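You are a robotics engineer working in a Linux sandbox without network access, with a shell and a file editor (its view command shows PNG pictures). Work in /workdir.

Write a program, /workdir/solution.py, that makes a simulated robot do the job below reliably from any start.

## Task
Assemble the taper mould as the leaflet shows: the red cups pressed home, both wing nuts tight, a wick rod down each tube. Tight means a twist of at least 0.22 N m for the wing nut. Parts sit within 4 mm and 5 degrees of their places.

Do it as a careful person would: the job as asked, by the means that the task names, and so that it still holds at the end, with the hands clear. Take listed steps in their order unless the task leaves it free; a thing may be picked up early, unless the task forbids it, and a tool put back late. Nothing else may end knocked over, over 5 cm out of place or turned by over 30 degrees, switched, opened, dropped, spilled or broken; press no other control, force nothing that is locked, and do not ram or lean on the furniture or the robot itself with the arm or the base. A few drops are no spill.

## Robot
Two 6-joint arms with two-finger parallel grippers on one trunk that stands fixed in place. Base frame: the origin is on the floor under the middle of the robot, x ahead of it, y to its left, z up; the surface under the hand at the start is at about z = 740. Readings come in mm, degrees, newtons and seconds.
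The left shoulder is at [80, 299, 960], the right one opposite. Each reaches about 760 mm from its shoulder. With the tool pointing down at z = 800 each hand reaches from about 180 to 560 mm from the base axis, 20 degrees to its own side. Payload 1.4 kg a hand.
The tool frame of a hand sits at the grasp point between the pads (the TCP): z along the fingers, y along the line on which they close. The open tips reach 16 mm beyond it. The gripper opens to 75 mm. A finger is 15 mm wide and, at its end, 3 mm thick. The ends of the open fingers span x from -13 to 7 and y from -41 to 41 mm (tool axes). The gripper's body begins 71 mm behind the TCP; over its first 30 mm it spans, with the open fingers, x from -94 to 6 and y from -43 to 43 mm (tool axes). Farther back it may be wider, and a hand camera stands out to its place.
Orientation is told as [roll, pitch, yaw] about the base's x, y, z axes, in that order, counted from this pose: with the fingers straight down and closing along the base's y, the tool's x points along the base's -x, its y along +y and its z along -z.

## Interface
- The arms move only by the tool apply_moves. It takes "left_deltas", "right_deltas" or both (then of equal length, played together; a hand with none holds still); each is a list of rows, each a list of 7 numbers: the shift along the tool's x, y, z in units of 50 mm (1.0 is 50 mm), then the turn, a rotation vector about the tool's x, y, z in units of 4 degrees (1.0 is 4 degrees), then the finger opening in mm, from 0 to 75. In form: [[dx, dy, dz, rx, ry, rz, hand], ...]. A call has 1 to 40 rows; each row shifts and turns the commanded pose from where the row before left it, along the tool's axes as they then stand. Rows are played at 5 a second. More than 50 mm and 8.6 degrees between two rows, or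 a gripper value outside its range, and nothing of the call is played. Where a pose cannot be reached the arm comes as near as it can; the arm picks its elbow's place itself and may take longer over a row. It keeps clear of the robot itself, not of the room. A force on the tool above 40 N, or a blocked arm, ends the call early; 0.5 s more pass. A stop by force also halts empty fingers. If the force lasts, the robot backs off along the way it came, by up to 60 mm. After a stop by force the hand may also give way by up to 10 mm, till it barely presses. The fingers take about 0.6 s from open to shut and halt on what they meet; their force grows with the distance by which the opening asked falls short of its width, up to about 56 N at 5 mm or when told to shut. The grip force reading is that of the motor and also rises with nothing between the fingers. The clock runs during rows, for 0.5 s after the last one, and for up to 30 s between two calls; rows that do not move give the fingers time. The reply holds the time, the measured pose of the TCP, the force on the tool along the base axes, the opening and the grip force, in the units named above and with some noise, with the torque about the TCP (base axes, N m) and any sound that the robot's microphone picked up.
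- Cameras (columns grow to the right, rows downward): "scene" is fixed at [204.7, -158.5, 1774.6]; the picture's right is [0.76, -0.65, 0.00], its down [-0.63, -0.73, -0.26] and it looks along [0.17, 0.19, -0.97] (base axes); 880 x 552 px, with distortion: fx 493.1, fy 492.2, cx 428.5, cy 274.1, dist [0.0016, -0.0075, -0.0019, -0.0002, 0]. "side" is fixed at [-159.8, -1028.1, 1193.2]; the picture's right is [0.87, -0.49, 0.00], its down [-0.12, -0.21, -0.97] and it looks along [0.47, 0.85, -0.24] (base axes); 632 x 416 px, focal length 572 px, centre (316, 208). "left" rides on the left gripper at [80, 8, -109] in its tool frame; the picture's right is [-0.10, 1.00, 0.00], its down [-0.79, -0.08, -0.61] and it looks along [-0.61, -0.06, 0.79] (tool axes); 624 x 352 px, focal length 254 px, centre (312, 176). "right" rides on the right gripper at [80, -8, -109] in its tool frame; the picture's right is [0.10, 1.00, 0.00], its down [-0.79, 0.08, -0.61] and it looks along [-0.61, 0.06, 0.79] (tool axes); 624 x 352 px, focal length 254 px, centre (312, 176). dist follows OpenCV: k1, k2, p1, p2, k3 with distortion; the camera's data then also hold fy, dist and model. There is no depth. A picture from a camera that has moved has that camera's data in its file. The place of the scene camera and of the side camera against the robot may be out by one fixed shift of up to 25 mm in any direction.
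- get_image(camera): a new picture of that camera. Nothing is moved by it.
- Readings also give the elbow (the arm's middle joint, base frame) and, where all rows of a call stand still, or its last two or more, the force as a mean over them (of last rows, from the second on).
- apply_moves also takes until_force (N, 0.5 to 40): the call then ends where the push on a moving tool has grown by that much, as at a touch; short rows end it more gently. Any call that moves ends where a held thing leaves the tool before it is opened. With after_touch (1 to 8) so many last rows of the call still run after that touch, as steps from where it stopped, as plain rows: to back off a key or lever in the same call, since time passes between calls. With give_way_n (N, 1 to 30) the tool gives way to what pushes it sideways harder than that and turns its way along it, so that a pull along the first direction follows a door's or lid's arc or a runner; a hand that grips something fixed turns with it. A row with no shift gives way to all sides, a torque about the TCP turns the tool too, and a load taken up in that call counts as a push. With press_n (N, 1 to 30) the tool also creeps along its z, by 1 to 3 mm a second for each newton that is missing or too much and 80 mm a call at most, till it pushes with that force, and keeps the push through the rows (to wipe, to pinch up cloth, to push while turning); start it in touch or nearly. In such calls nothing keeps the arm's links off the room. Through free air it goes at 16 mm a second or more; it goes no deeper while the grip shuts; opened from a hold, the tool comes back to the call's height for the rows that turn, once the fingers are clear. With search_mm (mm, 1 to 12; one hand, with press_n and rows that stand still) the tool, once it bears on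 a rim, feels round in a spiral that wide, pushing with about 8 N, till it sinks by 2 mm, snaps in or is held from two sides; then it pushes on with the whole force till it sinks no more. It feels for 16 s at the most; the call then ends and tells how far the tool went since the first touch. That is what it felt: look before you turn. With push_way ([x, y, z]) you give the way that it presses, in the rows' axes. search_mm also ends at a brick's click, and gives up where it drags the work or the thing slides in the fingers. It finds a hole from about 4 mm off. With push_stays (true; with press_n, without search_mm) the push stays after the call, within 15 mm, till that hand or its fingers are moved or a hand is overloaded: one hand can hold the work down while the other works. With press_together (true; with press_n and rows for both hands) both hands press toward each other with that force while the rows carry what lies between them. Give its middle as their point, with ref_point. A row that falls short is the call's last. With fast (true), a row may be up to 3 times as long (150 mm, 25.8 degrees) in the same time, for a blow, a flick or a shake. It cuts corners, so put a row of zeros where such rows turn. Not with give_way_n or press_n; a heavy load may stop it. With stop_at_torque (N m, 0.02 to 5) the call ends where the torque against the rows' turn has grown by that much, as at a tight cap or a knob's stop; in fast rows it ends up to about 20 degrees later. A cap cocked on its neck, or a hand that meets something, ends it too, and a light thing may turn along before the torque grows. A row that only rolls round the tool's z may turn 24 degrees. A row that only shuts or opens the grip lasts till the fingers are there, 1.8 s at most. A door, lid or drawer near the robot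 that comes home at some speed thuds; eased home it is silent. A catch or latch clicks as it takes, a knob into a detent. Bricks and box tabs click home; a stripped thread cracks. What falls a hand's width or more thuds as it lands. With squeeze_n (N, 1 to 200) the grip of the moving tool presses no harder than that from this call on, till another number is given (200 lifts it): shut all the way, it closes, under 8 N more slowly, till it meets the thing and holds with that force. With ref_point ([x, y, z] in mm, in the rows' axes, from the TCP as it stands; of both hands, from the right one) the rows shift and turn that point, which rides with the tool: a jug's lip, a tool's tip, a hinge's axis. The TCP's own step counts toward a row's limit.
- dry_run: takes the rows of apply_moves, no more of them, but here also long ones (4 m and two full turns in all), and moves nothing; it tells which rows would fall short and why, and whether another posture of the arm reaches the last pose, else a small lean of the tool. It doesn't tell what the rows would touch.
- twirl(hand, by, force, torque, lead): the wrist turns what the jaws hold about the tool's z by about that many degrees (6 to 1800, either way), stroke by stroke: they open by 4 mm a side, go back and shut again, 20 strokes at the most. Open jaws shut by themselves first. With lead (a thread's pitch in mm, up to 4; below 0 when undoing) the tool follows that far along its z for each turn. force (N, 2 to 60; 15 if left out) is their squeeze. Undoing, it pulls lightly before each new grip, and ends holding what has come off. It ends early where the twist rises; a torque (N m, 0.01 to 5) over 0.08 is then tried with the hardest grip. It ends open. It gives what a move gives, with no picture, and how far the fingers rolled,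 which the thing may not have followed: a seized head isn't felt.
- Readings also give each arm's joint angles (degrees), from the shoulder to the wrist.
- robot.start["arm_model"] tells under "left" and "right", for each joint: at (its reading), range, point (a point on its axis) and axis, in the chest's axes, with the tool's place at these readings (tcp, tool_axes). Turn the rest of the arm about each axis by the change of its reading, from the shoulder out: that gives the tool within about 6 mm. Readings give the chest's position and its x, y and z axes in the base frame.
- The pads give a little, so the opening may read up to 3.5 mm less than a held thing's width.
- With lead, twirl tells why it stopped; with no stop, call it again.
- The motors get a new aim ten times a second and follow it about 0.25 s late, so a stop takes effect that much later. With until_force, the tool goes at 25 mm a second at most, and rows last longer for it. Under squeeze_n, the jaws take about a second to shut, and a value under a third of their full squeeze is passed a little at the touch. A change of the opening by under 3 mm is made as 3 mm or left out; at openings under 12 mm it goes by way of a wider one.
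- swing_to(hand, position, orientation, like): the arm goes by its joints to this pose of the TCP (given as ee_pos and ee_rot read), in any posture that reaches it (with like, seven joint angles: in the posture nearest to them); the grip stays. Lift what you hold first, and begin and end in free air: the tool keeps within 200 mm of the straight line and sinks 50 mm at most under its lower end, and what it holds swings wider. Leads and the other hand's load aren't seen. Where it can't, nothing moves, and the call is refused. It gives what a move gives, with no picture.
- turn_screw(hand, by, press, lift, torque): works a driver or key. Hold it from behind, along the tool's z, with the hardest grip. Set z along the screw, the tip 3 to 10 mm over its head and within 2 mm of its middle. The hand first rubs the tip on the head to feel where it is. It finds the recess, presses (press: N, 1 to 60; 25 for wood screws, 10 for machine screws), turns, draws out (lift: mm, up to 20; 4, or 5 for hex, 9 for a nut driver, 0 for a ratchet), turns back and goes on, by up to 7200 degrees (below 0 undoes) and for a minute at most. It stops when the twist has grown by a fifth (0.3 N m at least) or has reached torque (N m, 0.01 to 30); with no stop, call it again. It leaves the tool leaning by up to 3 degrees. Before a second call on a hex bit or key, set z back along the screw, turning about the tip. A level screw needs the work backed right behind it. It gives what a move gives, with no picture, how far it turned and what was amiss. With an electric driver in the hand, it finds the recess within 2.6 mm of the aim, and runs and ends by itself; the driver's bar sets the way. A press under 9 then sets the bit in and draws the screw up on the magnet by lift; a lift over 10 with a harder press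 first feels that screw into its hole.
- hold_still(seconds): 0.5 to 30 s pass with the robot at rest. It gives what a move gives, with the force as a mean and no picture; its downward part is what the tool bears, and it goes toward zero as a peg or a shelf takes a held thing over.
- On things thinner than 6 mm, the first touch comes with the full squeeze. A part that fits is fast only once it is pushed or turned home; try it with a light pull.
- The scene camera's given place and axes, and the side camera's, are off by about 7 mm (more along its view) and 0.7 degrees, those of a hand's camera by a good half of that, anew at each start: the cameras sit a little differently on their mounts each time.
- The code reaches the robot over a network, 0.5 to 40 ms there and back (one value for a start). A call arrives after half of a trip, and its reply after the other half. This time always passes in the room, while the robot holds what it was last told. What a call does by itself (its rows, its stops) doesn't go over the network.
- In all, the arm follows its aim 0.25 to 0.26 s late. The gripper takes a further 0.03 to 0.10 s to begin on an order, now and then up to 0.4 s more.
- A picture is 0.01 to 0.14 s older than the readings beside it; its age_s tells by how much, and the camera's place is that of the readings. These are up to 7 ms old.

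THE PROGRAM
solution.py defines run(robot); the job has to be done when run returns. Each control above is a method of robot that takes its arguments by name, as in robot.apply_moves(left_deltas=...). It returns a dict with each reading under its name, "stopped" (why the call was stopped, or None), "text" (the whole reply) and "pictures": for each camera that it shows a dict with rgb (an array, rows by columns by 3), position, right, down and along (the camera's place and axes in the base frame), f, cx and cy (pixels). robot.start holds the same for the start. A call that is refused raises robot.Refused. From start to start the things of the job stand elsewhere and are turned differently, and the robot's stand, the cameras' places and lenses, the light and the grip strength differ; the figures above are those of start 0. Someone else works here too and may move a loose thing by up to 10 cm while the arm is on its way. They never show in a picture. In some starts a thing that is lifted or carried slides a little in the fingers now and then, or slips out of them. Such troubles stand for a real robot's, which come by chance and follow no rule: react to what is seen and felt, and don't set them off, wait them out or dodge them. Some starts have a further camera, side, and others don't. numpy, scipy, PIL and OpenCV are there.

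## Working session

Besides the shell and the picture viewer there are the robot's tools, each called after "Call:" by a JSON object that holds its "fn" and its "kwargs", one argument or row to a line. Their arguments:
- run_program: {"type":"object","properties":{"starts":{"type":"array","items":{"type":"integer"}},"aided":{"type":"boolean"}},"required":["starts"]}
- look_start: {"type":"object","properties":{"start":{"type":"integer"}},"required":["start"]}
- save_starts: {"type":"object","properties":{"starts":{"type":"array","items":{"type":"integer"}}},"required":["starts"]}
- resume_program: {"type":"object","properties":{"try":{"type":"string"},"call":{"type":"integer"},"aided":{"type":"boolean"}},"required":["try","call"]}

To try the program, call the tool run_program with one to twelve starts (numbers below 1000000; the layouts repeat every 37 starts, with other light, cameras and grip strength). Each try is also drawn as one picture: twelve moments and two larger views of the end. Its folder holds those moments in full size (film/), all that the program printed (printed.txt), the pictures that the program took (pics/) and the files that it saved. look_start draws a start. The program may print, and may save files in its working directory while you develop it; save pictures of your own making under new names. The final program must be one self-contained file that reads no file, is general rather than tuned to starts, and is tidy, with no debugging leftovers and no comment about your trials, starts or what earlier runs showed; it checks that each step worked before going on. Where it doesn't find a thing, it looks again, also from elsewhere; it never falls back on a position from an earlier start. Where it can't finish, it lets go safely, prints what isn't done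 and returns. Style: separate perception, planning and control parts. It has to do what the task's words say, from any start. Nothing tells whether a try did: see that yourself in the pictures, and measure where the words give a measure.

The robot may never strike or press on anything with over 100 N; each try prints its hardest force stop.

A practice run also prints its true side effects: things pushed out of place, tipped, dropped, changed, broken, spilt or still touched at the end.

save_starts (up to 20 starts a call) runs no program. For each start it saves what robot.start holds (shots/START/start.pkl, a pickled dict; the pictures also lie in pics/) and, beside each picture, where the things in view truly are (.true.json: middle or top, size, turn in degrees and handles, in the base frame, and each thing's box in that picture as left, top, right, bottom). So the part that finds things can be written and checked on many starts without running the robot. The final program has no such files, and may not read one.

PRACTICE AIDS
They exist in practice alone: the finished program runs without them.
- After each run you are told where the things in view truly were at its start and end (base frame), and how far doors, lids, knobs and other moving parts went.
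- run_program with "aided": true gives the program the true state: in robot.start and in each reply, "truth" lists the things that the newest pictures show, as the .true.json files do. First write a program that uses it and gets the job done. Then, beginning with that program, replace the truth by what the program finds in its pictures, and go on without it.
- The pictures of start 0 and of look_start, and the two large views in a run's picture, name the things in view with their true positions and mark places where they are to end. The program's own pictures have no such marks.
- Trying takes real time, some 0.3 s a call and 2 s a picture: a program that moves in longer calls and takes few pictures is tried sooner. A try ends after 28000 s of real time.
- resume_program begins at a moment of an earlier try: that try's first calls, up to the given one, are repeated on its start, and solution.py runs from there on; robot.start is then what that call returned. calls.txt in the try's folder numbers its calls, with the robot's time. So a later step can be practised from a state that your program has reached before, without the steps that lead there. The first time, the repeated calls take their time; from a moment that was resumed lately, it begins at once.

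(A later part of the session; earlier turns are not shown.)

Call:
{"fn": "run_program", "kwargs": {
  "starts": [115,116,135,136,143,144,124,119,114,112,113,118],
  "aided": true
}}

```text
start 115: the program ran to its end; ended at 2368 s after 970 calls; force stops 0; side effects: none; picture: runs/026_start115/film.png
truly, at the start (base frame, mm): mould tube middle [540.0, 327.0, 794.0], turned 156.0 degrees; wick rod middle [414.0, -340.0, 810.0], turned -90.0 degrees; mould tube middle [411.0, 158.0, 794.0], turned -23.0 degrees; wick rod middle [484.0, -341.0, 810.0], turned -90.0 degrees; mould tube middle [581.0, 264.0, 794.0], turned -73.0 degrees; wick rod middle [554.0, -340.0, 810.0], turned -90.0 degrees; mould tube middle [370.0, 321.0, 794.0], turned -151.0 degrees; wick rod middle [626.0, -341.0, 810.0], turned -90.0 degrees; guide plate middle [637.0, -20.0, 771.0], turned -90.0 degrees; tip cup middle [456.0, 229.0, 768.0], turned -43.0 degrees; tip cup middle [716.0, 350.0, 756.0], turned 86.0 degrees; tip cup middle [429.0, -1.0, 768.0], turned 91.0 degrees; tip cup middle [648.0, 253.0, 768.0], turned -8.0 degrees; wing nut middle [555.0, -269.0, 760.0], turned -46.0 degrees; wing nut middle [512.0, -225.0, 760.0], turned -5.0 degrees; mould base middle [510.0, -20.0, 812.0], turned -90.0 degrees
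truly, at the end (base frame, mm): mould tube middle [510.0, -46.0, 826.0], turned 80.0 degrees; wick rod middle [510.0, 4.0, 828.0], turned -2.0 degrees; mould tube middle [510.0, -98.0, 826.0], turned 76.0 degrees; wick rod middle [511.0, 58.0, 828.0], turned 0.0 degrees; mould tube middle [510.0, 58.0, 826.0], turned -104.0 degrees; wick rod middle [510.0, -46.0, 828.0], turned 0.0 degrees; mould tube middle [510.0, 5.0, 826.0], turned 177.0 degrees; wick rod middle [510.0, -97.0, 828.0], turned 0.0 degrees; guide plate middle [510.0, -20.0, 849.0], turned -90.0 degrees; tip cup middle [510.0, 58.0, 782.0], turned -148.0 degrees; tip cup middle [510.0, 6.0, 782.0], turned 107.0 degrees; tip cup middle [510.0, -98.0, 782.0], turned 150.0 degrees; tip cup middle [510.0, -46.0, 782.0], turned -32.0 degrees; wing nut middle [510.0, 112.0, 863.0], turned -128.0 degrees; wing nut middle [510.0, -152.0, 863.0], turned 87.0 degrees
done True

start 116: the program ran to its end; ended at 1762 s after 758 calls; force stops 0; side effects: none; picture: runs/026_start116/film.png
truly, at the start (base frame, mm): mould tube middle [279.0, 289.0, 752.0], turned -128.0 degrees; wick rod middle [364.0, -440.0, 810.0], turned -90.0 degrees; mould tube middle [377.0, -109.0, 794.0], turned -175.0 degrees; wick rod middle [434.0, -441.0, 810.0], turned -90.0 degrees; mould tube middle [674.0, 275.0, 752.0], turned -65.0 degrees; wick rod middle [504.0, -440.0, 810.0], turned -90.0 degrees; mould tube middle [342.0, 196.0, 794.0], turned -67.0 degrees; wick rod middle [576.0, -440.0, 810.0], turned -90.0 degrees; guide plate middle [587.0, -120.0, 771.0], turned -90.0 degrees; tip cup middle [360.0, -52.0, 768.0], turned 87.0 degrees; tip cup middle [383.0, -206.0, 768.0], turned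 -41.0 degrees; tip cup middle [395.0, 197.0, 768.0], turned 116.0 degrees; tip cup middle [360.0, -4.0, 768.0], turned -172.0 degrees; wing nut middle [562.0, -357.0, 760.0], turned 3.0 degrees; wing nut middle [367.0, -362.0, 760.0], turned 177.0 degrees; mould base middle [460.0, -120.0, 812.0], turned -90.0 degrees
truly, at the end (base frame, mm): mould tube middle [461.0, -198.0, 826.0], turned 130.0 degrees; wick rod middle [461.0, -41.0, 828.0], turned 0.0 degrees; mould tube middle [460.0, -146.0, 826.0], turned 171.0 degrees; wick rod middle [461.0, -94.0, 828.0], turned 0.0 degrees; mould tube middle [460.0, -94.0, 826.0], turned 36.0 degrees; wick rod middle [460.0, -144.0, 828.0], turned 0.0 degrees; mould tube middle [460.0, -42.0, 826.0], turned -65.0 degrees; wick rod middle [461.0, -198.0, 828.0], turned 0.0 degrees; guide plate middle [460.0, -120.0, 849.0], turned -90.0 degrees; tip cup middle [460.0, -94.0, 782.0], turned 74.0 degrees; tip cup middle [460.0, -198.0, 782.0], turned 81.0 degrees; tip cup middle [460.0, -42.0, 782.0], turned -22.0 degrees; tip cup middle [460.0, -146.0, 782.0], turned 155.0 degrees; wing nut middle [460.0, -252.0, 863.0], turned -111.0 degrees; wing nut middle [460.0, 12.0, 863.0], turned -157.0 degrees
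done True

start 135: the program ran to its end; ended at 5814 s after 2223 calls; force stops 0; side effects: none; picture: runs/026_start135/film.png
truly, at the start (base frame, mm): mould tube middle [499.0, 426.0, 794.0], turned 16.0 degrees; wick rod middle [414.0, -239.0, 810.0], turned -90.0 degrees; mould tube middle [318.0, 497.0, 752.0], turned 88.0 degrees; wick rod middle [484.0, -240.0, 810.0], turned -90.0 degrees; mould tube middle [544.0, 442.0, 794.0], turned 81.0 degrees; wick rod middle [554.0, -240.0, 810.0], turned -90.0 degrees; mould tube middle [620.0, 435.0, 794.0], turned -141.0 degrees; wick rod middle [626.0, -240.0, 810.0], turned -90.0 degrees; guide plate middle [637.0, 80.0, 771.0], turned -90.0 degrees; tip cup middle [531.0, 327.0, 768.0], turned -76.0 degrees; tip cup middle [332.0, 274.0, 756.0], turned -91.0 degrees; tip cup middle [364.0, 204.0, 768.0], turned -95.0 degrees; tip cup middle [500.0, 261.0, 768.0], turned 80.0 degrees; wing nut middle [530.0, -109.0, 760.0], turned 116.0 degrees; wing nut middle [601.0, -190.0, 760.0], turned 85.0 degrees; mould base middle [510.0, 80.0, 812.0], turned -90.0 degrees
truly, at the end (base frame, mm): mould tube middle [511.0, 158.0, 826.0], turned -14.0 degrees; wick rod middle [510.0, 158.0, 828.0], turned 1.0 degrees; mould tube middle [510.0, 2.0, 826.0], turned -105.0 degrees; wick rod middle [510.0, 2.0, 828.0], turned -165.0 degrees; mould tube middle [511.0, 106.0, 826.0], turned 45.0 degrees; wick rod middle [510.0, 55.0, 828.0], turned -132.0 degrees; mould tube middle [511.0, 54.0, 826.0], turned 165.0 degrees; wick rod middle [511.0, 105.0, 828.0], turned 180.0 degrees; guide plate middle [511.0, 80.0, 849.0], turned -90.0 degrees; tip cup middle [511.0, 106.0, 782.0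], turned -142.0 degrees; tip cup middle [511.0, 2.0, 782.0], turned 38.0 degrees; tip cup middle [511.0, 158.0, 782.0], turned -128.0 degrees; tip cup middle [511.0, 54.0, 782.0], turned -101.0 degrees; wing nut middle [511.0, -52.0, 863.0], turned 101.0 degrees; wing nut middle [511.0, 212.0, 863.0], turned 57.0 degrees
done False

start 136: the program ran to its end; ended at 1551 s after 679 calls; force stops 0; side effects: none; picture: runs/026_start136/film.png
truly, at the start (base frame, mm): mould tube middle [299.0, 108.0, 794.0], turned -61.0 degrees; wick rod middle [314.0, -390.0, 810.0], turned -90.0 degrees; mould tube middle [446.0, 152.0, 794.0], turned 117.0 degrees; wick rod middle [384.0, -391.0, 810.0], turned -90.0 degrees; mould tube middle [219.0, 115.0, 752.0], turned 90.0 degrees; wick rod middle [454.0, -390.0, 810.0], turned -90.0 degrees; mould tube middle [546.0, 273.0, 794.0], turned 169.0 degrees; wick rod middle [526.0, -390.0, 810.0], turned -90.0 degrees; guide plate middle [537.0, -70.0, 771.0], turned -90.0 degrees; tip cup middle [316.0, 17.0, 768.0], turned -139.0 degrees; tip cup middle [319.0, -129.0, 768.0], turned 148.0 degrees; tip cup middle [228.0, -4.0, 756.0], turned -88.0 degrees; tip cup middle [383.0, 151.0, 768.0], turned 145.0 degrees; wing nut middle [358.0, -327.0, 760.0], turned -179.0 degrees; wing nut middle [428.0, -319.0, 760.0], turned -70.0 degrees; mould base middle [410.0, -70.0, 812.0], turned -90.0 degrees
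truly, at the end (base frame, mm): mould tube middle [410.0, -96.0, 826.0], turned -91.0 degrees; wick rod middle [411.0, 9.0, 828.0], turned 1.0 degrees; mould tube middle [410.0, 8.0, 826.0], turned 88.0 degrees; wick rod middle [411.0, -44.0, 828.0], turned 0.0 degrees; mould tube middle [410.0, -148.0, 826.0], turned 120.0 degrees; wick rod middle [410.0, -147.0, 828.0], turned 0.0 degrees; mould tube middle [410.0, -44.0, 826.0], turned 95.0 degrees; wick rod middle [410.0, -96.0, 828.0], turned 2.0 degrees; guide plate middle [411.0, -70.0, 849.0], turned -90.0 degrees; tip cup middle [410.0, 8.0, 782.0], turned -160.0 degrees; tip cup middle [410.0, -96.0, 782.0], turned 130.0 degrees; tip cup middle [410.0, -148.0, 782.0], turned -176.0 degrees; tip cup middle [410.0, -44.0, 782.0], turned 147.0 degrees; wing nut middle [410.0, -202.0, 863.0], turned 88.0 degrees; wing nut middle [410.0, 62.0, 863.0], turned 40.0 degrees
done True

start 143: the program ran to its end; ended at 1365 s after 686 calls; force stops 0; side effects: none; picture: runs/026_start143/film.png
truly, at the start (base frame, mm): mould tube middle [461.0, 247.0, 794.0], turned 36.0 degrees; wick rod middle [414.0, -389.0, 810.0], turned -90.0 degrees; mould tube middle [631.0, 113.0, 794.0], turned -59.0 degrees; wick rod middle [484.0, -390.0, 810.0], turned -90.0 degrees; mould tube middle [589.0, 250.0, 794.0], turned -113.0 degrees; wick rod middle [554.0, -390.0, 810.0], turned -90.0 degrees; mould tube middle [507.0, 113.0, 794.0], turned 60.0 degrees; wick rod middle [626.0, -390.0, 810.0], turned -90.0 degrees; guide plate middle [637.0, -70.0, 771.0], turned -90.0 degrees; tip cup middle [382.0, 298.0, 768.0], turned 62.0 degrees; tip cup middle [432.0, 108.0, 768.0], turned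 93.0 degrees; tip cup middle [384.0, -9.0, 768.0], turned -2.0 degrees; tip cup middle [575.0, 189.0, 768.0], turned -147.0 degrees; wing nut middle [415.0, -345.0, 760.0], turned -14.0 degrees; wing nut middle [633.0, -320.0, 760.0], turned 71.0 degrees; mould base middle [510.0, -70.0, 812.0], turned -90.0 degrees
truly, at the end (base frame, mm): mould tube middle [511.0, -148.0, 826.0], turned -46.0 degrees; wick rod middle [415.0, -389.0, 810.0], turned -90.0 degrees; mould tube middle [512.0, -96.0, 827.0], turned -137.0 degrees; wick rod middle [485.0, -391.0, 810.0], turned -90.0 degrees; mould tube middle [510.0, 8.0, 826.0], turned -140.0 degrees; wick rod middle [555.0, -389.0, 810.0], turned -90.0 degrees; mould tube middle [510.0, -44.0, 826.0], turned 76.0 degrees; wick rod middle [625.0, -391.0, 810.0], turned -90.0 degrees; guide plate middle [516.0, -71.0, 866.0], turned -92.0 degrees; tip cup middle [510.0, 8.0, 782.0], turned -20.0 degrees; tip cup middle [510.0, -44.0, 782.0], turned 76.0 degrees; tip cup middle [510.0, -148.0, 782.0], turned -22.0 degrees; tip cup middle [510.0, -96.0, 782.0], turned -98.0 degrees; wing nut middle [410.0, 27.0, 760.0], turned -3.0 degrees; wing nut middle [633.0, -320.0, 760.0], turned 71.0 degrees
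done False

start 144: the program ran to its end; ended at 1885 s after 838 calls; force stops 0; side effects: none; picture: runs/026_start144/film.png
truly, at the start (base frame, mm): mould tube middle [492.0, 272.0, 794.0], turned -122.0 degrees; wick rod middle [414.0, -289.0, 810.0], turned -90.0 degrees; mould tube middle [390.0, 212.0, 794.0], turned -146.0 degrees; wick rod middle [484.0, -290.0, 810.0], turned -90.0 degrees; mould tube middle [729.0, 284.0, 752.0], turned 93.0 degrees; wick rod middle [554.0, -290.0, 810.0], turned -90.0 degrees; mould tube middle [446.0, 233.0, 794.0], turned 116.0 degrees; wick rod middle [626.0, -290.0, 810.0], turned -90.0 degrees; guide plate middle [637.0, 30.0, 771.0], turned -90.0 degrees; tip cup middle [427.0, -49.0, 768.0], turned 118.0 degrees; tip cup middle [416.0, 154.0, 768.0], turned 43.0 degrees; tip cup middle [669.0, 390.0, 768.0], turned -14.0 degrees; tip cup middle [618.0, 302.0, 768.0], turned 164.0 degrees; wing nut middle [536.0, -356.0, 750.0], turned -36.0 degrees; wing nut middle [406.0, -223.0, 760.0], turned 49.0 degrees
truly, at the end (base frame, mm): mould tube middle [510.0, 56.0, 826.0], turned -154.0 degrees; wick rod middle [510.0, 5.0, 828.0], turned -179.0 degrees; mould tube middle [510.0, 108.0, 826.0], turned -163.0 degrees; wick rod middle [510.0, 109.0, 828.0], turned 180.0 degrees; mould tube middle [510.0, -48.0, 826.0], turned -45.0 degrees; wick rod middle [510.0, 58.0, 828.0], turned -180.0 degrees; mould tube middle [510.0, 4.0, 826.0], turned 71.0 degrees; wick rod middle [509.0, -49.0, 828.0], turned 175.0 degrees; guide plate middle [510.0, 30.0, 849.0], turned -90.0 degrees; tip cup middle [510.0, 56.0, 782.0], turned 56.0 degrees; tip cup middle [510.0, 108.0, 782.0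], turned 3.0 degrees; tip cup middle [510.0, -48.0, 782.0], turned -79.0 degrees; tip cup middle [510.0, 4.0, 782.0], turned 135.0 degrees; wing nut middle [510.0, -102.0, 863.0], turned -81.0 degrees; wing nut middle [510.0, 162.0, 863.0], turned 39.0 degrees
done True

start 124: the program ran to its end; ended at 2139 s after 967 calls; force stops 1, the hardest at 40 N; side effects: none; picture: runs/026_start124/film.png
truly, at the start (base frame, mm): mould tube middle [382.0, 27.0, 794.0], turned 39.0 degrees; wick rod middle [414.0, -339.0, 810.0], turned -90.0 degrees; mould tube middle [411.0, 208.0, 794.0], turned -151.0 degrees; wick rod middle [484.0, -340.0, 810.0], turned -90.0 degrees; mould tube middle [318.0, 153.0, 752.0], turned -70.0 degrees; wick rod middle [554.0, -340.0, 810.0], turned -90.0 degrees; mould tube middle [585.0, 244.0, 794.0], turned 144.0 degrees; wick rod middle [626.0, -340.0, 810.0], turned -90.0 degrees; guide plate middle [637.0, -20.0, 771.0], turned -90.0 degrees; tip cup middle [402.0, 97.0, 768.0], turned 73.0 degrees; tip cup middle [659.0, 197.0, 768.0], turned 67.0 degrees; tip cup middle [433.0, 319.0, 768.0], turned -23.0 degrees; tip cup middle [326.0, 310.0, 756.0], turned -91.0 degrees; wing nut middle [442.0, -407.0, 750.0], turned 163.0 degrees; wing nut middle [558.0, -237.0, 760.0], turned 25.0 degrees; mould base middle [510.0, -20.0, 812.0], turned -90.0 degrees
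truly, at the end (base frame, mm): mould tube middle [510.0, -98.0, 826.0], turned 22.0 degrees; wick rod middle [510.0, -45.0, 828.0], turned 0.0 degrees; mould tube middle [510.0, 58.0, 826.0], turned -180.0 degrees; wick rod middle [510.0, 60.0, 828.0], turned 0.0 degrees; mould tube middle [510.0, -46.0, 826.0], turned -91.0 degrees; wick rod middle [510.0, 7.0, 828.0], turned 0.0 degrees; mould tube middle [510.0, 6.0, 826.0], turned 112.0 degrees; wick rod middle [510.0, -100.0, 828.0], turned -10.0 degrees; guide plate middle [509.0, -20.0, 849.0], turned -90.0 degrees; tip cup middle [510.0, 58.0, 782.0], turned -34.0 degrees; tip cup middle [510.0, -98.0, 782.0], turned 30.0 degrees; tip cup middle [510.0, 6.0, 782.0], turned -68.0 degrees; tip cup middle [510.0, -46.0, 782.0], turned 84.0 degrees; wing nut middle [510.0, -152.0, 863.0], turned 83.0 degrees; wing nut middle [510.0, 112.0, 863.0], turned 53.0 degrees
done True

start 119: the program ran to its end; ended at 1679 s after 791 calls; force stops 0; side effects: none; picture: runs/026_start119/film.png
truly, at the start (base frame, mm): mould tube middle [365.0, 79.0, 794.0], turned 164.0 degrees; wick rod middle [364.0, -340.0, 810.0], turned -90.0 degrees; mould tube middle [316.0, 180.0, 794.0], turned -88.0 degrees; wick rod middle [434.0, -341.0, 810.0], turned -90.0 degrees; mould tube middle [601.0, 313.0, 794.0], turned 175.0 degrees; wick rod middle [504.0, -340.0, 810.0], turned -90.0 degrees; mould tube middle [378.0, 238.0, 794.0], turned 101.0 degrees; wick rod middle [576.0, -340.0, 810.0], turned -90.0 degrees; guide plate middle [587.0, -20.0, 771.0], turned -90.0 degrees; tip cup middle [313.0, -101.0, 768.0], turned -5.0 degrees; tip cup middle [606.0, 396.0, 756.0], turned -1.0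 degrees; tip cup middle [507.0, 245.0, 768.0], turned 91.0 degrees; tip cup middle [662.0, 235.0, 756.0], turned -97.0 degrees; wing nut middle [443.0, -230.0, 760.0], turned 21.0 degrees; wing nut middle [517.0, -415.0, 750.0], turned 60.0 degrees; mould base middle [460.0, -20.0, 812.0], turned -90.0 degrees
truly, at the end (base frame, mm): mould tube middle [460.0, -46.0, 826.0], turned 149.0 degrees; wick rod middle [365.0, -339.0, 810.0], turned -90.0 degrees; mould tube middle [460.0, 58.0, 826.0], turned -87.0 degrees; wick rod middle [436.0, -340.0, 810.0], turned -90.0 degrees; mould tube middle [460.0, -99.0, 826.0], turned 85.0 degrees; wick rod middle [504.0, -341.0, 810.0], turned -90.0 degrees; mould tube middle [460.0, 6.0, 826.0], turned 100.0 degrees; wick rod middle [576.0, -340.0, 810.0], turned -90.0 degrees; guide plate middle [461.0, -20.0, 849.0], turned -90.0 degrees; tip cup middle [460.0, -98.0, 782.0], turned -22.0 degrees; tip cup middle [460.0, -46.0, 782.0], turned -142.0 degrees; tip cup middle [460.0, 58.0, 782.0], turned 139.0 degrees; tip cup middle [460.0, 6.0, 782.0], turned -80.0 degrees; wing nut middle [460.0, 112.0, 863.0], turned 35.0 degrees; wing nut middle [460.0, -152.0, 871.0], turned 95.0 degrees
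done False

start 114: the program ran to its end; ended at 3643 s after 1442 calls; force stops 0; side effects: none; picture: runs/026_start114/film.png
truly, at the start (base frame, mm): mould tube middle [386.0, 38.0, 794.0], turned -176.0 degrees; wick rod middle [414.0, -339.0, 810.0], turned -90.0 degrees; mould tube middle [305.0, 35.0, 752.0], turned -93.0 degrees; wick rod middle [484.0, -340.0, 810.0], turned -90.0 degrees; mould tube middle [316.0, 216.0, 752.0], turned -89.0 degrees; wick rod middle [554.0, -340.0, 810.0], turned -90.0 degrees; mould tube middle [421.0, 150.0, 794.0], turned 128.0 degrees; wick rod middle [626.0, -340.0, 810.0], turned -90.0 degrees; guide plate middle [637.0, -20.0, 771.0], turned -90.0 degrees; tip cup middle [613.0, 159.0, 768.0], turned -177.0 degrees; tip cup middle [404.0, -92.0, 768.0], turned -124.0 degrees; tip cup middle [503.0, 213.0, 768.0], turned -19.0 degrees; tip cup middle [529.0, 385.0, 756.0], turned 2.0 degrees; wing nut middle [536.0, -217.0, 760.0], turned -39.0 degrees; wing nut middle [635.0, -232.0, 760.0], turned -76.0 degrees; mould base middle [510.0, -20.0, 812.0], turned -90.0 degrees
truly, at the end (base frame, mm): mould tube middle [511.0, -98.0, 826.0], turned 167.0 degrees; wick rod middle [510.0, -45.0, 828.0], turned 1.0 degrees; mould tube middle [510.0, -46.0, 826.0], turned 74.0 degrees; wick rod middle [510.0, 58.0, 828.0], turned 0.0 degrees; mould tube middle [511.0, 6.0, 826.0], turned -105.0 degrees; wick rod middle [511.0, 5.0, 828.0], turned 0.0 degrees; mould tube middle [511.0, 58.0, 826.0], turned 110.0 degrees; wick rod middle [511.0, -98.0, 828.0], turned 0.0 degrees; guide plate middle [511.0, -20.0, 849.0], turned -90.0 degrees; tip cup middle [510.0, 6.0, 782.0],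 turned 136.0 degrees; tip cup middle [510.0, -98.0, 782.0], turned -60.0 degrees; tip cup middle [510.0, -46.0, 782.0], turned 116.0 degrees; tip cup middle [510.0, 58.0, 782.0], turned 155.0 degrees; wing nut middle [510.0, -152.0, 863.0], turned 88.0 degrees; wing nut middle [510.0, 112.0, 863.0], turned 53.0 degrees
done True

start 112: the program ran to its end; ended at 1722 s after 763 calls; force stops 0; side effects: none; picture: runs/026_start112/film.png
truly, at the start (base frame, mm): mould tube middle [460.0, 295.0, 794.0], turned -152.0 degrees; wick rod middle [414.0, -289.0, 810.0], turned -90.0 degrees; mould tube middle [586.0, 313.0, 794.0], turned 76.0 degrees; wick rod middle [484.0, -290.0, 810.0], turned -90.0 degrees; mould tube middle [390.0, 279.0, 794.0], turned 2.0 degrees; wick rod middle [554.0, -290.0, 810.0], turned -90.0 degrees; mould tube middle [389.0, 194.0, 794.0], turned 97.0 degrees; wick rod middle [626.0, -290.0, 810.0], turned -90.0 degrees; guide plate middle [637.0, 30.0, 771.0], turned -90.0 degrees; tip cup middle [369.0, -12.0, 768.0], turned 64.0 degrees; tip cup middle [634.0, 403.0, 768.0], turned 69.0 degrees; tip cup middle [609.0, 223.0, 768.0], turned -141.0 degrees; tip cup middle [463.0, 237.0, 768.0], turned -94.0 degrees; wing nut middle [612.0, -204.0, 760.0], turned -168.0 degrees; wing nut middle [507.0, -204.0, 760.0], turned -63.0 degrees
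truly, at the end (base frame, mm): mould tube middle [510.0, 4.0, 826.0], turned 177.0 degrees; wick rod middle [510.0, 5.0, 828.0], turned -180.0 degrees; mould tube middle [510.0, 56.0, 826.0], turned 46.0 degrees; wick rod middle [510.0, 107.0, 828.0], turned 180.0 degrees; mould tube middle [510.0, -48.0, 826.0], turned -58.0 degrees; wick rod middle [511.0, 56.0, 828.0], turned -180.0 degrees; mould tube middle [510.0, 108.0, 826.0], turned 81.0 degrees; wick rod middle [511.0, -48.0, 828.0], turned 1.0 degrees; guide plate middle [510.0, 29.0, 849.0], turned -90.0 degrees; tip cup middle [510.0, 108.0, 782.0], turned 13.0 degrees; tip cup middle [510.0, -48.0, 782.0], turned -8.0 degrees; tip cup middle [510.0, 4.0, 782.0], turned 167.0 degrees; tip cup middle [510.0, 56.0, 782.0], turned -79.0 degrees; wing nut middle [510.0, -102.0, 863.0], turned 100.0 degrees; wing nut middle [510.0, 162.0, 863.0], turned -126.0 degrees
done True

start 113: the program ran to its end; ended at 2521 s after 1028 calls; force stops 0; side effects: none; picture: runs/026_start113/film.png
truly, at the start (base frame, mm): mould tube middle [269.0, 94.0, 752.0], turned 89.0 degrees; wick rod middle [364.0, -340.0, 810.0], turned -90.0 degrees; mould tube middle [524.0, 239.0, 794.0], turned -31.0 degrees; wick rod middle [434.0, -341.0, 810.0], turned -90.0 degrees; mould tube middle [447.0, 244.0, 794.0], turned 161.0 degrees; wick rod middle [504.0, -340.0, 810.0], turned -90.0 degrees; mould tube middle [620.0, 319.0, 794.0], turned 99.0 degrees; wick rod middle [576.0, -340.0, 810.0], turned -90.0 degrees; guide plate middle [587.0, -20.0, 771.0], turned -90.0 degrees; tip cup middle [326.0, 178.0, 768.0], turned 16.0 degrees; tip cup middle [359.0, 24.0, 768.0], turned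 128.0 degrees; tip cup middle [469.0, 196.0, 768.0], turned -77.0 degrees; tip cup middle [397.0, 349.0, 768.0], turned -74.0 degrees; wing nut middle [473.0, -415.0, 748.0], turned 29.0 degrees; wing nut middle [498.0, -275.0, 760.0], turned 78.0 degrees; mould base middle [460.0, -20.0, 812.0], turned -90.0 degrees
truly, at the end (base frame, mm): mould tube middle [460.0, -98.0, 826.0], turned -149.0 degrees; wick rod middle [460.0, 7.0, 828.0], turned 0.0 degrees; mould tube middle [460.0, 6.0, 826.0], turned -66.0 degrees; wick rod middle [430.0, -89.0, 907.0], turned -11.0 degrees; mould tube middle [460.0, 58.0, 826.0], turned 140.0 degrees; wick rod middle [460.0, 59.0, 828.0], turned 0.0 degrees; mould tube middle [461.0, -46.0, 826.0], turned 39.0 degrees; wick rod middle [461.0, -45.0, 828.0], turned 0.0 degrees; guide plate middle [460.0, -20.0, 849.0], turned -90.0 degrees; tip cup middle [460.0, 6.0, 782.0], turned -84.0 degrees; tip cup middle [460.0, -98.0, 782.0], turned 108.0 degrees; tip cup middle [460.0, -46.0, 782.0], turned -75.0 degrees; tip cup middle [460.0, 58.0, 782.0], turned -159.0 degrees; wing nut middle [460.0, -152.0, 863.0], turned 85.0 degrees; wing nut middle [461.0, 112.0, 863.0], turned 39.0 degrees
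done True

start 118: the program ran to its end; ended at 1605 s after 711 calls; force stops 0; side effects: none; picture: runs/026_start118/film.png
truly, at the start (base frame, mm): mould tube middle [643.0, 371.0, 794.0], turned 28.0 degrees; wick rod middle [414.0, -240.0, 810.0], turned -90.0 degrees; mould tube middle [435.0, 222.0, 794.0], turned 167.0 degrees; wick rod middle [484.0, -241.0, 810.0], turned -90.0 degrees; mould tube middle [407.0, 271.0, 794.0], turned -56.0 degrees; wick rod middle [554.0, -240.0, 810.0], turned -90.0 degrees; mould tube middle [491.0, 337.0, 794.0], turned -167.0 degrees; wick rod middle [626.0, -241.0, 810.0], turned -90.0 degrees; guide plate middle [637.0, 80.0, 771.0], turned -90.0 degrees; tip cup middle [649.0, 496.0, 756.0], turned 2.0 degrees; tip cup middle [369.0, 346.0, 768.0], turned -88.0 degrees; tip cup middle [364.0, 107.0, 768.0], turned 69.0 degrees; tip cup middle [372.0, 173.0, 768.0], turned 151.0 degrees; wing nut middle [420.0, -181.0, 760.0], turned 65.0 degrees; wing nut middle [480.0, -172.0, 760.0], turned -153.0 degrees
truly, at the end (base frame, mm): mould tube middle [510.0, 2.0, 826.0], turned -32.0 degrees; wick rod middle [511.0, 158.0, 828.0], turned 0.0 degrees; mould tube middle [510.0, 158.0, 826.0], turned 166.0 degrees; wick rod middle [510.0, 105.0, 828.0], turned -180.0 degrees; mould tube middle [510.0, 54.0, 826.0], turned -85.0 degrees; wick rod middle [510.0, 56.0, 828.0], turned -180.0 degrees; mould tube middle [510.0, 106.0, 826.0], turned 148.0 degrees; wick rod middle [510.0, 3.0, 828.0], turned -180.0 degrees; guide plate middle [510.0, 80.0, 849.0], turned -90.0 degrees; tip cup middle [510.0, 2.0, 782.0], turned -167.0 degrees; tip cup middle [510.0, 158.0, 782.0],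 turned -146.0 degrees; tip cup middle [510.0, 106.0, 782.0], turned 21.0 degrees; tip cup middle [510.0, 54.0, 782.0], turned -111.0 degrees; wing nut middle [510.0, -52.0, 863.0], turned 98.0 degrees; wing nut middle [510.0, 212.0, 863.0], turned 52.0 degrees
done True
```

```bash
cd /workdir/dev; for s in 115 116 135 136 143 144 124 119 114 112 113 118; do echo "== $s"; grep -h "INTERR" ../runs/026_start$s/log.txt | sed 's/Trying again: //; s/INTERR //; s/; the commanded.*//; s/stopped in row [0-9]* //' | awk '{c=$1; $1="";$2=""; printf "%s%s |", c, $0}' | cut -c1-900; echo; done
```

```text
== 115
45  (right hand): the held thing left the tool |167  the part lies otherwise than it seemed. |172  the part lies otherwise than it seemed. |177  the part lies otherwise than it seemed. |278  the tube doesn't go in. |341  the tube doesn't go in. |368  the tube doesn't go in. |378  the part isn't where it was. |519  the part isn't where it was. |541  the part lies otherwise than it seemed. |676  the part lies otherwise than it seemed. |918  the wick rod doesn't go in. |940  the wick rod doesn't go in. |957  the wick rod doesn't go in. |

== 116
100  the part isn't where it was. |144  the cup has given way in the fingers. |353  (right hand): the held thing left the tool |360  the part lies otherwise than it seemed. |364  the part lies otherwise than it seemed. |385  the part lies otherwise than it seemed. |673  the wick rod doesn't go in. |691  the wick rod doesn't go in. |

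== 135
247  the tube doesn't go in. |270  the tube doesn't go in. |280  the part isn't where it was. |538  the part lies otherwise than it seemed. |673  the part isn't where it was. |686  (left hand): the held thing left the tool |692  the part isn't where it was. |698  the part lies otherwise than it seemed. |743  the fingers shut to 22.3 mm on the wick rod. |755  the fingers shut to 0.0 mm on the wick rod. |776  the fingers shut to 0.0 mm on the wick rod. |804  the part lies otherwise than it seemed. |809  the part lies otherwise than it seemed. |841  (right hand): the held thing left the tool |938  the fingers shut to 22.2 mm on the wick rod. |1157  the wick rod doesn't go in. |1162  something is in the hand's way. |1167  something is in the hand's way. |1172  something is in the hand's way. |1177  something is in the hand's way. |1248  the wick rod doesn't go in. |1267  the wick rod doesn't

== 136
137  the part lies otherwise than it seemed. |144  the part lies otherwise than it seemed. |363  the part lies otherwise than it seemed. |

== 143
193  the tube doesn't go in. |254  the tube doesn't go in. |281  the tube doesn't go in. |292  the part isn't where it was. |462  the part lies otherwise than it seemed. |474  the fingers shut to 0.0 mm on the wing nut. |480  the part lies otherwise than it seemed. |487  something is in the hand's way. |494  something is in the hand's way. |501  something is in the hand's way. |508  something is in the hand's way. |515  something is in the hand's way. |522  something is in the hand's way. |529  something is in the hand's way. |536  something is in the hand's way. |543  something is in the hand's way. |550  something is in the hand's way. |557  something is in the hand's way. |564  something is in the hand's way. |571  something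 is in the hand's way. |578  something is in the hand's way. |585  something is in the hand's way. |592  something is in the hand's way. |599  something is in the 

== 144
380  the part lies otherwise than it seemed. |394  the fingers shut to 0.0 mm on the wing nut. |401  the part lies otherwise than it seemed. |534  the part lies otherwise than it seemed. |539  the part lies otherwise than it seemed. |646  the fingers missed the nut on its stud. |

== 124
40  the part isn't where it was. |350  the fingers shut to 0.0 mm on the guide plate. |415  the fingers shut to 0.0 mm on the wing nut. |439  the part lies otherwise than it seemed. |566  (right hand): the held thing left the tool |573  the part lies otherwise than it seemed. |586  (right hand): the held thing left the tool |593  the part lies otherwise than it seemed. |614  the part lies otherwise than it seemed. |618  the part lies otherwise than it seemed. |624  the part lies otherwise than it seemed. |630  the part lies otherwise than it seemed. |634  the part lies otherwise than it seemed. |656  the part lies otherwise than it seemed. |781  the part lies otherwise than it seemed. |785  the part lies otherwise than it seemed. |831  (right hand): the force on the tool passed its limit at 40 N (the readings are from after the stop) |

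== 119
63  the part isn't where it was. |155  the part lies otherwise than it seemed. |160  the part lies otherwise than it seemed. |359  the part lies otherwise than it seemed. |381  the part lies otherwise than it seemed. |393  (left hand): the held thing left the tool |417  the part isn't where it was. |430  (left hand): the held thing left the tool |455  the part lies otherwise than it seemed. |468  the fingers shut to 0.0 mm on the wing nut. |474  the part lies otherwise than it seemed. |495  the part isn't where it was. |593  the part lies otherwise than it seemed. |615  the part isn't where it was. |665  something is in the hand's way. |670  something is in the hand's way. |677  something is in the hand's way. |684  something is in the hand's way. |690  something is in the hand's way. |696  something is in the hand's way. |701  something is in the hand's way. |707  something is in the ha

== 114
167  (left hand): the held thing left the tool |277  something is in the hand's way. |282  something is in the hand's way. |292  the part isn't where it was. |384  the tube doesn't go in. |411  the tube doesn't go in. |421  the part isn't where it was. |459  the tube doesn't go in. |486  the tube doesn't go in. |496  the part isn't where it was. |728  the part isn't where it was. |742  (right hand): the held thing left the tool |769  the part isn't where it was. |921  the wick rod doesn't go in. |940  the wick rod doesn't go in. |964  the wick rod doesn't go in. |983  the wick rod doesn't go in. |1004  the wick rod doesn't go in. |1070  the wick rod doesn't go in. |1094  the wick rod doesn't go in. |1118  the wick rod doesn't go in. |1144  the wick rod doesn't go in. |1167  the wick rod doesn't go in. |1178  the part isn't where it was. |1192  the part isn't where it was.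 |1196  the part

== 112
350  the part lies otherwise than it seemed. |373  the part isn't where it was. |488  the part lies otherwise than it seemed. |731  the part lies otherwise than it seemed. |

== 113
463  the part lies otherwise than it seemed. |480  (right hand): the held thing left the tool |495  (left hand): the held thing left the tool |512  (right hand): the held thing left the tool |659  the wick rod doesn't go in. |683  the wick rod doesn't go in. |707  the wick rod doesn't go in. |731  the wick rod doesn't go in. |750  the wick rod doesn't go in. |761  the part isn't where it was. |910  the part lies otherwise than it seemed. |914  the part isn't where it was. |926  the part isn't where it was. |931  the part isn't where it was. |936  the part isn't where it was. |945  the part isn't where it was. |962  the part isn't where it was. |971  the part isn't where it was. |997  the part isn't where it was. |1002  the part lies otherwise than it seemed. |

== 118
334  something is in the hand's way. |463  the part lies otherwise than it seemed. |
```

```bash
cd /workdir/dev; cat lg.sh; W=215 ./lg.sh 026_start115 240 300
```

```text
#!/bin/bash
# lg.sh run from to [pattern]
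grep -E "${4:-sunk|pressed|settled|INTERR|!!|PUT|TAKE|let go|held|Error}" /workdir/runs/$1/log.txt | sed -E 's/cpu[0-9.]+ //; s/ M \[[^]]*\]//; s/ tyaw -?[0-9]+//; s/ n=[0-9]+//; s/ +/ /g; s/\[ /[/g' | awk -v a=$2 -v b=$3 '$1>=a && $1<=b' | cut -c1-${W:-165}
 241 484 settled [0.2 -0.5 4.7] tcp [-2.8 79.9 874.3] sl 15 F [-1.6 0.5 -1.3] w 22.8 g 24
 242 484 look64 l 181/234 s7 m[-0.4 -0.7 -0.1] hf 60/64 s2 d[-0.6 -0.2 1.3 -0.1 1.2 0. ] held tube [0.3 77.8 848.7] tilt 0 err [0.3 0.8 -0.3] ttilt 0
 243 488 sunk [0.1 0.3 -0.1] tcp [-3. 80.5 856.4] sl 15 F [-0.2 -0.1 0.1] w 22.8 g 25
 244 491 sunk [-0.2 -0.7 2.8] tcp [-3.3 79.5 851.4] sl 15 F [-0.8 0.3 0.3] w 22.8 g 24
 245 491 look65 l 159/198 s1 m[0.2 0.1 0.1] hf 48/64 s2 d[-0.7 0. 1.3 -0.3 1. 0.1] held tube [-0.1 77.5 825.8] tilt 0 err [-0.1 -0.5 -0.2] ttilt 0
 246 492 let go tube [-0.1 77.5 825.8] tilt 0 err [-0.1 -0.5 -0.2] ttilt 0 tcp [-3.3 79.5 851.4] sl 15 F [-0.9 1.1 0. ] w 33.8 g 0
 248 494 TAKE left tube [-139.6 340.8 793.9] tilt 0 err [0.4 -0.2 -0.1] ttilt 0 cost 0.9 slant 22 open 40
 255 507 settled [-1.2 1.1 -0.5] tcp [-144.9 342.1 835.6] sl 22 F [1.1 0.2 -0.7] w 39.8 g 0
 256 510 sunk [1.3 -0.7 1. ] tcp [-142.5 340.4 820.1] sl 23 F [0.1 -0.2 0.7] w 39.8 g 0
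 258 512 look69 l 75/115 s1 m[0.1 0.3 0.2] hf 61/63 s2 d[-0.8 -0.1 1.5 -0.5 0.8 0.2] held tube [-139.8 340.1 793.5] tilt 0 err [0.2 -0.9 -0.5] ttilt 0
 259 513 PUT 2 cost 0.5 [0. 26. 826.] slant 23
 261 520 look70 l 144/208 s1 m[0.1 0.1 -0.1] hf 56/64 s2 d[-0.5 -0. 1.3 -0.4 1.1 0.2] held tube [-0.6 24. 878.7] tilt 0 err [-0.6 -0. 0.7] ttilt 0
 265 528 settled [-0.2 -0.4 -0.5] tcp [-2.3 27.1 870. ] sl 23 F [1.2 -0.4 -0.4] w 23.2 g 24
 266 528 look71 l 135/184 s3 m[-0.2 -0.4 0.4] hf 54/64 s2 d[-0.8 0.1 1.2 -0.4 0.4 0.2] held tube [-0.1 25.7 843.5] tilt 0 err [-0.1 0.7 -0.5] ttilt 0
 267 532 sunk [0.8 -1. 5.6] tcp [-1.6 26.9 863.2] sl 23 F [-0.1 0.7 -0.6] w 23.2 g 24
 269 543 sunk [0.5 -1.3 5.5] tcp [-1.8 26.6 863.1] sl 23 F [-0.5 0.1 0.4] w 23.2 g 24
 271 554 sunk [0.3 -1.4 5.3] tcp [-2.1 26.6 862.9] sl 23 F [-0.7 -0.1 0. ] w 23.2 g 24
 274 567 sunk [1. -0.4 5.1] tcp [-1.3 27.7 862.7] sl 23 F [1. -1.7 2.1] w 23.2 g 24
 277 581 sunk [-1.2 0.5 4.9] tcp [-3.2 28.4 862.5] sl 23 F [-2.1 1.6 -0.9] w 23.2 g 24
 278 583 INTERR Trying again: the tube doesn't go in.
 280 587 !! heard: pop
 280 587 PUT 2 cost 0.5 [0. 26. 826.] slant 23
 282 588 look72 l 143/210 s4 m[0.2 -0.2 0.5] hf 55/64 s2 d[-0.7 0. 1. -0.2 -1.3 0.1] held tube [2. 25.7 887.3] tilt 1 err [-1. 0.7 2.3] ttilt 3
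 287 599 settled [-0.9 0.8 1.1] tcp [-3.2 27.8 871.7] sl 22 F [-0.7 0.6 -0.6] w 23.2 g 24
 288 599 look73 l 139/184 s1 m[-0.1 -0.2 0. ] hf 49/64 s1 d[-0.6 -0.1 0.7 -0.1 -1.4 0. ] held tube [-0.9 26.6 845.2] tilt 0 err [-0.9 1.6 0.2] ttilt 3
 291 606 settled [0.2 -0.3 -0.7] tcp [-2.3 26.9 869.9] sl 23 F [-0.4 0.1 -0.8] w 23.2 g 24
 292 606 look74 l 134/183 s1 m[-0.1 -0.1 -0.2] hf 47/64 s1 d[-0.5 -0.2 0.7 -0.1 -1.4 0. ] held tube [0. 25.6 843.3] tilt 0 err [-1. 0.6 0.3] ttilt 3
 293 610 sunk [4.4 -4.4 7.9] tcp [0.6 23.6 865.4] sl 24 F [-1. 1.3 0.9] w 23.2 g 24
 295 621 sunk [6.6 -4.5 8. ] tcp [2.6 23.7 865.5] sl 24 F [-0.4 0. 1.5] w 23.2 g 24
 297 631 sunk [-1.6 1. -2.7] tcp [-3.6 27.5 854.9] sl 22 F [0.5 -0.5 0.2] w 23.2 g 24
 298 634 sunk [-1.9 0.8 5. ] tcp [-4.2 27.6 854.6] sl 22 F [0. 0.5 2.3] w 23.2 g 24
 299 634 look75 l 130/174 s1 m[-0.1 0.2 -0.1] hf 49/64 s2 d[-0.8 0. 1.1 -0.2 -1.3 0.1] held tube [-1.9 26.5 828. ] tilt 1 err [-0.9 0.5 -0. ] ttilt 3
```

```bash
cd /workdir/dev; for a in "115 300 378" "143 170 300"; do set -- $a; echo == $1; W=150 ./lg.sh 026_start$1 $2 $3 "sunk|pressed|INTERR|!!|PUT|RIDD|TAKE|let go|pushed" | sed 's/tcp.* sl/sl/; s/ w [0-9.]* g [0-9]*//'; done
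```

```text
== 115
 301 638 !! heard: snap
 301 638 pushed 22 sl 22 F [-1.2 1.6 -0.2]
 301 638 pressed sl 22 F [-1.2 1.6 -0.2]
 302 639 let go tube [-2.5 27.1 826.7] tilt 0 err [-2.5 1.1 0.7] ttilt 0 sl 23 F [-2.3 2.5 0. ]
 305 647 TAKE right tube [-98.8 178.2 793.8] tilt 0 err [0.2 0.2 -0.2] ttilt 0 cost 1.3 slant 30 open 40
 313 665 sunk [0.7 0.7 -7. ] sl 31 F [-2.8 -2.9 -0.4]
 316 668 PUT 1 cost 0.8 [0. -26. 826.] slant 31
 330 695 sunk [4.4 3.6 4.2] sl 30 F [-0.5 -0.9 4.6]
 332 706 sunk [6.2 2.1 4.2] sl 30 F [-0.5 0. 3.3]
 334 716 sunk [6.3 2.7 4.4] sl 30 F [-1.3 -0.6 2.9]
 335 719 pushed 7.5 sl 30 F [0. -0.4 3.9]
 337 730 sunk [7. 2.2 4.1] sl 30 F [-1.8 -1.2 1.7]
 338 732 pushed 11.25 sl 30 F [-0.1 0.5 2.6]
 340 743 sunk [7.4 2.4 4.2] sl 30 F [-1.7 -0.7 2.2]
 341 745 pushed 15.0 sl 30 F [0.6 0.5 4.4]
 341 745 INTERR Trying again: the tube doesn't go in.
 343 749 PUT 1 cost 0.6 [0. -26. 826.] slant 28
 357 774 sunk [4.2 3. 7.4] sl 30 F [-1.1 -1.1 5.5]
 359 785 sunk [6.9 3.2 7.3] sl 30 F [-1.3 0.1 4.6]
 361 796 sunk [8.2 5.1 7.1] sl 31 F [-0.6 -0.4 5.4]
 362 798 pushed 7.5 sl 30 F [-2.1 -1. 5.1]
 364 809 sunk [9.8 5.1 7.2] sl 31 F [-0.8 0.2 5.7]
 365 812 pushed 11.25 sl 31 F [0. 0.5 5.7]
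 367 823 sunk [9.4 7.8 6.7] sl 31 F [-0.3 -0.6 5. ]
 368 826 pushed 15.0 sl 31 F [1. 0.9 6.1]
 368 826 INTERR Trying again: the tube doesn't go in.
 370 829 PUT Nonew cost 8.8 [-120. 30. 794.] slant 28
 374 838 sunk [2.6 2.9 3.1] sl 29 F [-0.6 -1.4 5.4]
 375 839 let go tube [-117.1 33.3 794.8] tilt 1 sl 29 F [-0.2 0. 0.7]
 376 841 TAKE right tube [-117.1 33.3 794. ] tilt 0 cost 0.4 slant 7 open 40
 378 844 INTERR Trying again: the part isn't where it was.
== 143
 170 326 sunk [0. 0.3 2.1] sl 23 F [-0.4 -0.2 0.4]
 173 329 PUT 3 cost 0.4 [0. 78. 826.] slant 23
 182 348 sunk [1.6 -2.8 6. ] sl 23 F [1.5 -1.4 0.8]
 184 359 sunk [2.1 -1.6 5.9] sl 23 F [1.3 -1.6 2.4]
 186 370 sunk [1.5 -2.3 5.5] sl 23 F [0.1 0.3 1. ]
 187 372 pushed 7.5 sl 23 F [0.2 0.2 0.6]
 189 383 sunk [1.5 -1.9 5.2] sl 23 F [-0.2 0.6 2.5]
 190 386 pushed 11.25 sl 23 F [-2.2 1.8 0.9]
 192 397 sunk [1.5 -2. 5.3] sl 23 F [0.5 -0.4 -0.1]
 193 399 pushed 15.0 sl 23 F [0.3 -0.4 0.5]
 193 399 INTERR Trying again: the tube doesn't go in.
 195 403 !! heard: pop
 195 403 PUT 3 cost 0.4 [0. 78. 826.] slant 23
 209 428 sunk [-1.2 -1.4 0.8] sl 23 F [-1.8 0.6 -0.5]
 210 430 sunk [1.2 1.3 4.5] sl 23 F [0.2 -0.2 1.3]
 213 435 !! heard: snap
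 213 435 pushed 22 sl 23 F [-1. -0.7 1.1]
 213 435 pressed sl 23 F [-1. -0.7 1.1]
 214 436 let go tube [1.2 78.4 825.6] tilt 0 err [1.2 0.4 -0.4] ttilt 0 sl 23 F [1.1 -1. -0.5]
 216 437 TAKE left tube [-48.7 317. 793.8] tilt 0 err [0.3 -0. -0.2] ttilt 0 cost 1.4 slant 30 open 40
 224 452 sunk [1.3 0.6 0.6] sl 30 F [-1. 1.3 0.4]
 227 456 PUT 2 cost 0.8 [0. 26. 826.] slant 29
 235 474 sunk [2.7 -2.6 4.7] sl 30 F [-0.3 -0.1 -0.4]
 237 485 sunk [1.7 -2.1 4.2] sl 30 F [0.3 -0.4 1.5]
 239 496 sunk [1.9 -0.8 4.9] sl 30 F [-0.6 1. -0.9]
 240 499 pushed 7.5 sl 30 F [-2.6 1.7 -0.5]
 242 510 sunk [-0. -3. 4.] sl 30 F [0. 1. 0.2]
 243 513 sunk [4.1 -2.8 12.3] sl 30 F [-0.3 0.3 0.8]
 245 524 sunk [1.7 -2.5 12.1] sl 30 F [-2.2 1.2 -0.8]
 247 536 sunk [1.4 -3.2 11.8] sl 30 F [-1.8 1.4 -0.7]
 248 539 pushed 7.5 sl 30 F [-1.8 1.9 0.7]
 250 550 sunk [0.2 -3.4 11.9] sl 30 F [-2.5 2.8 1.9]
 251 553 pushed 11.25 sl 30 F [-0.5 0.6 1.7]
 253 564 sunk [3. -0.9 11.6] sl 30 F [-3.3 1.5 1.1]
 254 567 pushed 15.0 sl 30 F [-0.5 0.3 1.8]
 254 567 INTERR Trying again: the tube doesn't go in.
 256 570 PUT 2 cost 0.8 [0. 26. 826.] slant 29
 264 585 sunk [1.7 -1.5 4.1] sl 30 F [1.2 -1.3 2.4]
 266 596 sunk [1.6 -0.5 4.3] sl 30 F [2.3 -1.5 0.7]
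 268 606 sunk [2.3 -0.7 4.2] sl 30 F [0.8 -1.1 1.7]
 269 609 pushed 7.5 sl 29 F [-0.6 -0.1 2.7]
 270 612 sunk [1.2 -1.8 11.5] sl 30 F [-1.4 1.3 1.8]
 272 623 sunk [0.4 -2.3 11.3] sl 30 F [-2. 2.2 1.6]
 274 635 sunk [2.1 -1.4 11.5] sl 30 F [-1.8 1.8 1.3]
 275 637 pushed 7.5 sl 30 F [-2.6 1.8 3.5]
 277 649 sunk [0.4 -2.1 11.7] sl 30 F [-1.1 -0.2 3. ]
 278 651 pushed 11.25 sl 30 F [-0.1 -0.3 5.5]
 280 663 sunk [-1. -3.2 11.5] sl 30 F [-0.6 0.2 3.7]
 281 665 pushed 15.0 sl 30 F [-3.2 2.3 0.9]
 281 665 INTERR Trying again: the tube doesn't go in.
 283 669 PUT Nonew cost 8.6 [-120. 75. 794.] slant 29
 287 679 sunk [1.3 -1.5 2.7] sl 32 F [-0.9 -0.4 -0.5]
 288 680 let go tube [-118.5 73.4 794.4] tilt 1 err [11.5 -11.6 0.4] ttilt 0 sl 32 F [-0.9 -0.3 -0.2]
 290 687 TAKE right tube [-118.5 73.4 794. ] tilt 0 err [11.5 -11.6 0. ] ttilt 0 cost 0.2 slant 7 open 40
 292 692 INTERR Trying again: the part isn't where it was.
 294 696 TAKE right tube [-129.6 84.6 794. ] tilt 0 err [0.4 -0.4 -0. ] ttilt 0 cost 0.2 slant 7 open 40
```

```bash
cd /workdir/dev; W=215 ./lg.sh 026_start143 216 290 "held|settled|took" | sed 's/ F \[[^]]*\]//'; echo; W=215 ./lg.sh 026_start115 305 378 "held|settled|took|revised"| sed 's/ F \[[^]]*\]//'
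```

```text
 223 449 settled [-0.5 0. 0.2] tcp [-53.3 317. 836. ] sl 30 w 39.9 g 0
 225 454 took tcp [-52.1 317.8 819.3] sl 30 w 23.1 g 20
 226 454 look58 l 52/84 s5 m[0.1 -0.7 -0.2] hf 63/64 s6 d[-0. -0. 0. 0. 0. 0.] held tube [-40.8 317.2 791.4] tilt 1 err [8.2 0.2 -2.6] ttilt 1
 229 462 look59 l 134/183 s5 m[-0.3 -0.1 -0.5] hf 47/63 s0 d[0.2 0. -0.4 0. -0.3 -0. ] held tube [-0.9 28.4 870.7] tilt 1 err [7.1 -1.6 -2.3] ttilt 2
 233 471 settled [-0.5 0.3 -0.2] tcp [-10.6 29. 871.9] sl 29 w 23.1 g 21
 234 471 look60 l 129/168 s3 m[0.4 0.2 0.2] hf 52/63 s0 d[0.2 0. -0.3 0. -0.2 -0. ] held tube [-0.5 26.1 843.9] tilt 0 err [6.5 -2.9 -3.1] ttilt 1
 258 572 look61 l 124/182 s3 m[-0.1 -0.4 0.1] hf 50/63 s9 d[-1.7 0.1 0.6 -0.1 -0.1 0.1] held tube [0.7 23.1 891.8] tilt 1 err [7.7 -1.9 -3.2] ttilt 2
 262 581 settled [-0.1 0.2 1. ] tcp [-10.6 28.9 873.1] sl 29 w 22.9 g 27
 263 581 look62 l 129/169 s2 m[0.3 0.1 0.1] hf 48/63 s6 d[-2.1 0.1 0.4 -0.1 -1.1 0.1] held tube [-0.2 26. 845.1] tilt 0 err [7.8 -2. -2.9] ttilt 2
 285 673 look63 l 121/144 s2 m[0.3 0.3 -0.1] hf 54/64 s3 d[-0. 0. -0. 0. 0. 0.] held tube [-117. 71.9 822.5] tilt 2 err [9. -11.1 -4.5] ttilt 4
 286 676 settled [-0.8 -0.2 -1.5] tcp [-132.5 87.2 830.8] sl 31 w 22.9 g 26

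 307 654 revised tube [-98.8 178. 793.6] tilt 0 err [0.2 0. -0.4] ttilt 0
 309 655 revised tube [-98.8 178. 793.6] tilt 0 err [0.2 0. -0.4] ttilt 0
 312 662 settled [-0.8 -0.7 -10.6] tcp [-101.8 173.8 825.1] sl 30 w 39.8 g 0
 314 666 took tcp [-100.4 175.8 812.6] sl 31 w 22.9 g 24
 315 666 look79 r 86/107 s9 m[1. -0. 0.3] hf 35/116 s1 d[-0.8 0.2 0.1 -0.4 -0.7 0.3] held tube [-98.7 178.2 793.7] tilt 1 err [-0.7 1.2 -0.3] ttilt 0
 318 672 look80 r 106/134 s3 m[0.1 0.3 0.3] hf 46/64 s3 d[-0. -0. -0. 0. 0. 0.] held tube [6.7 -22.8 869.8] tilt 3 err [8.7 2.2 -2.2] ttilt 1
 323 683 settled [0.9 0.4 -8.6] tcp [-9. -28.4 856.8] sl 29 w 22.9 g 24
 324 683 look81 r 114/142 s3 m[0. 0.3 0.4] hf 27/114 s0 d[-0.1 -0.3 0.1 0.4 -0.4 -0.2] held tube [0.6 -25.7 835.5] tilt 1 err [8.6 2.3 -2.5] ttilt 2
 328 692 settled [0.3 -0.8 -8.6] tcp [-9.4 -29.3 856.8] sl 29 w 22.9 g 24
 329 692 look82 r 115/140 s5 m[0.1 0.1 0.5] hf 24/114 s0 d[-0.1 -0.3 -0.2 0.4 -0.1 -0.2] held tube [-0. -26.7 835.5] tilt 1 err [8. 2.3 -2.5] ttilt 2
 345 751 look83 r 119/162 s1 m[0.1 -0.1 0.2] hf 22/115 s2 d[-0.2 -0.4 -0.2 1.1 0.4 -0.6] held tube [0.5 -24. 874. ] tilt 1 err [8.5 5. 1. ] ttilt 6
 350 761 settled [2.5 1.2 -5.4] tcp [-6.6 -30. 860. ] sl 29 w 22.7 g 23
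 351 761 look84 r 99/143 s3 m[0.4 -0.1 0.5] hf 31/115 s4 d[1.4 0.1 -0.6 1. 1.9 -0.5] held tube [2. -25. 838.7] tilt 1 err [9. 6. 0.7] ttilt 6
 355 770 settled [3.4 0.8 -5. ] tcp [-5.9 -30.7 860.3] sl 29 w 22.7 g 23
 356 770 look85 r 100/138 s1 m[0.1 0.1 0.3] hf 30/116 s2 d[0.5 -0.3 0.3 0.9 1.2 -0.5] held tube [2.7 -25.6 839. ] tilt 1 err [8.7 4.4 1. ] ttilt 6
 372 833 look86 r 90/124 s3 m[-0. 0. 0.4] hf 23/116 s3 d[1. -0.2 0.6 1.1 1. -0.6] held tube [-118.3 28.5 809.6] tilt 0 err [8.7 8.5 -0.4] ttilt 13
 373 836 settled [1.2 0.9 -8.4] tcp [-125.5 24.1 817.2] sl 29 w 22.7 g 23
```

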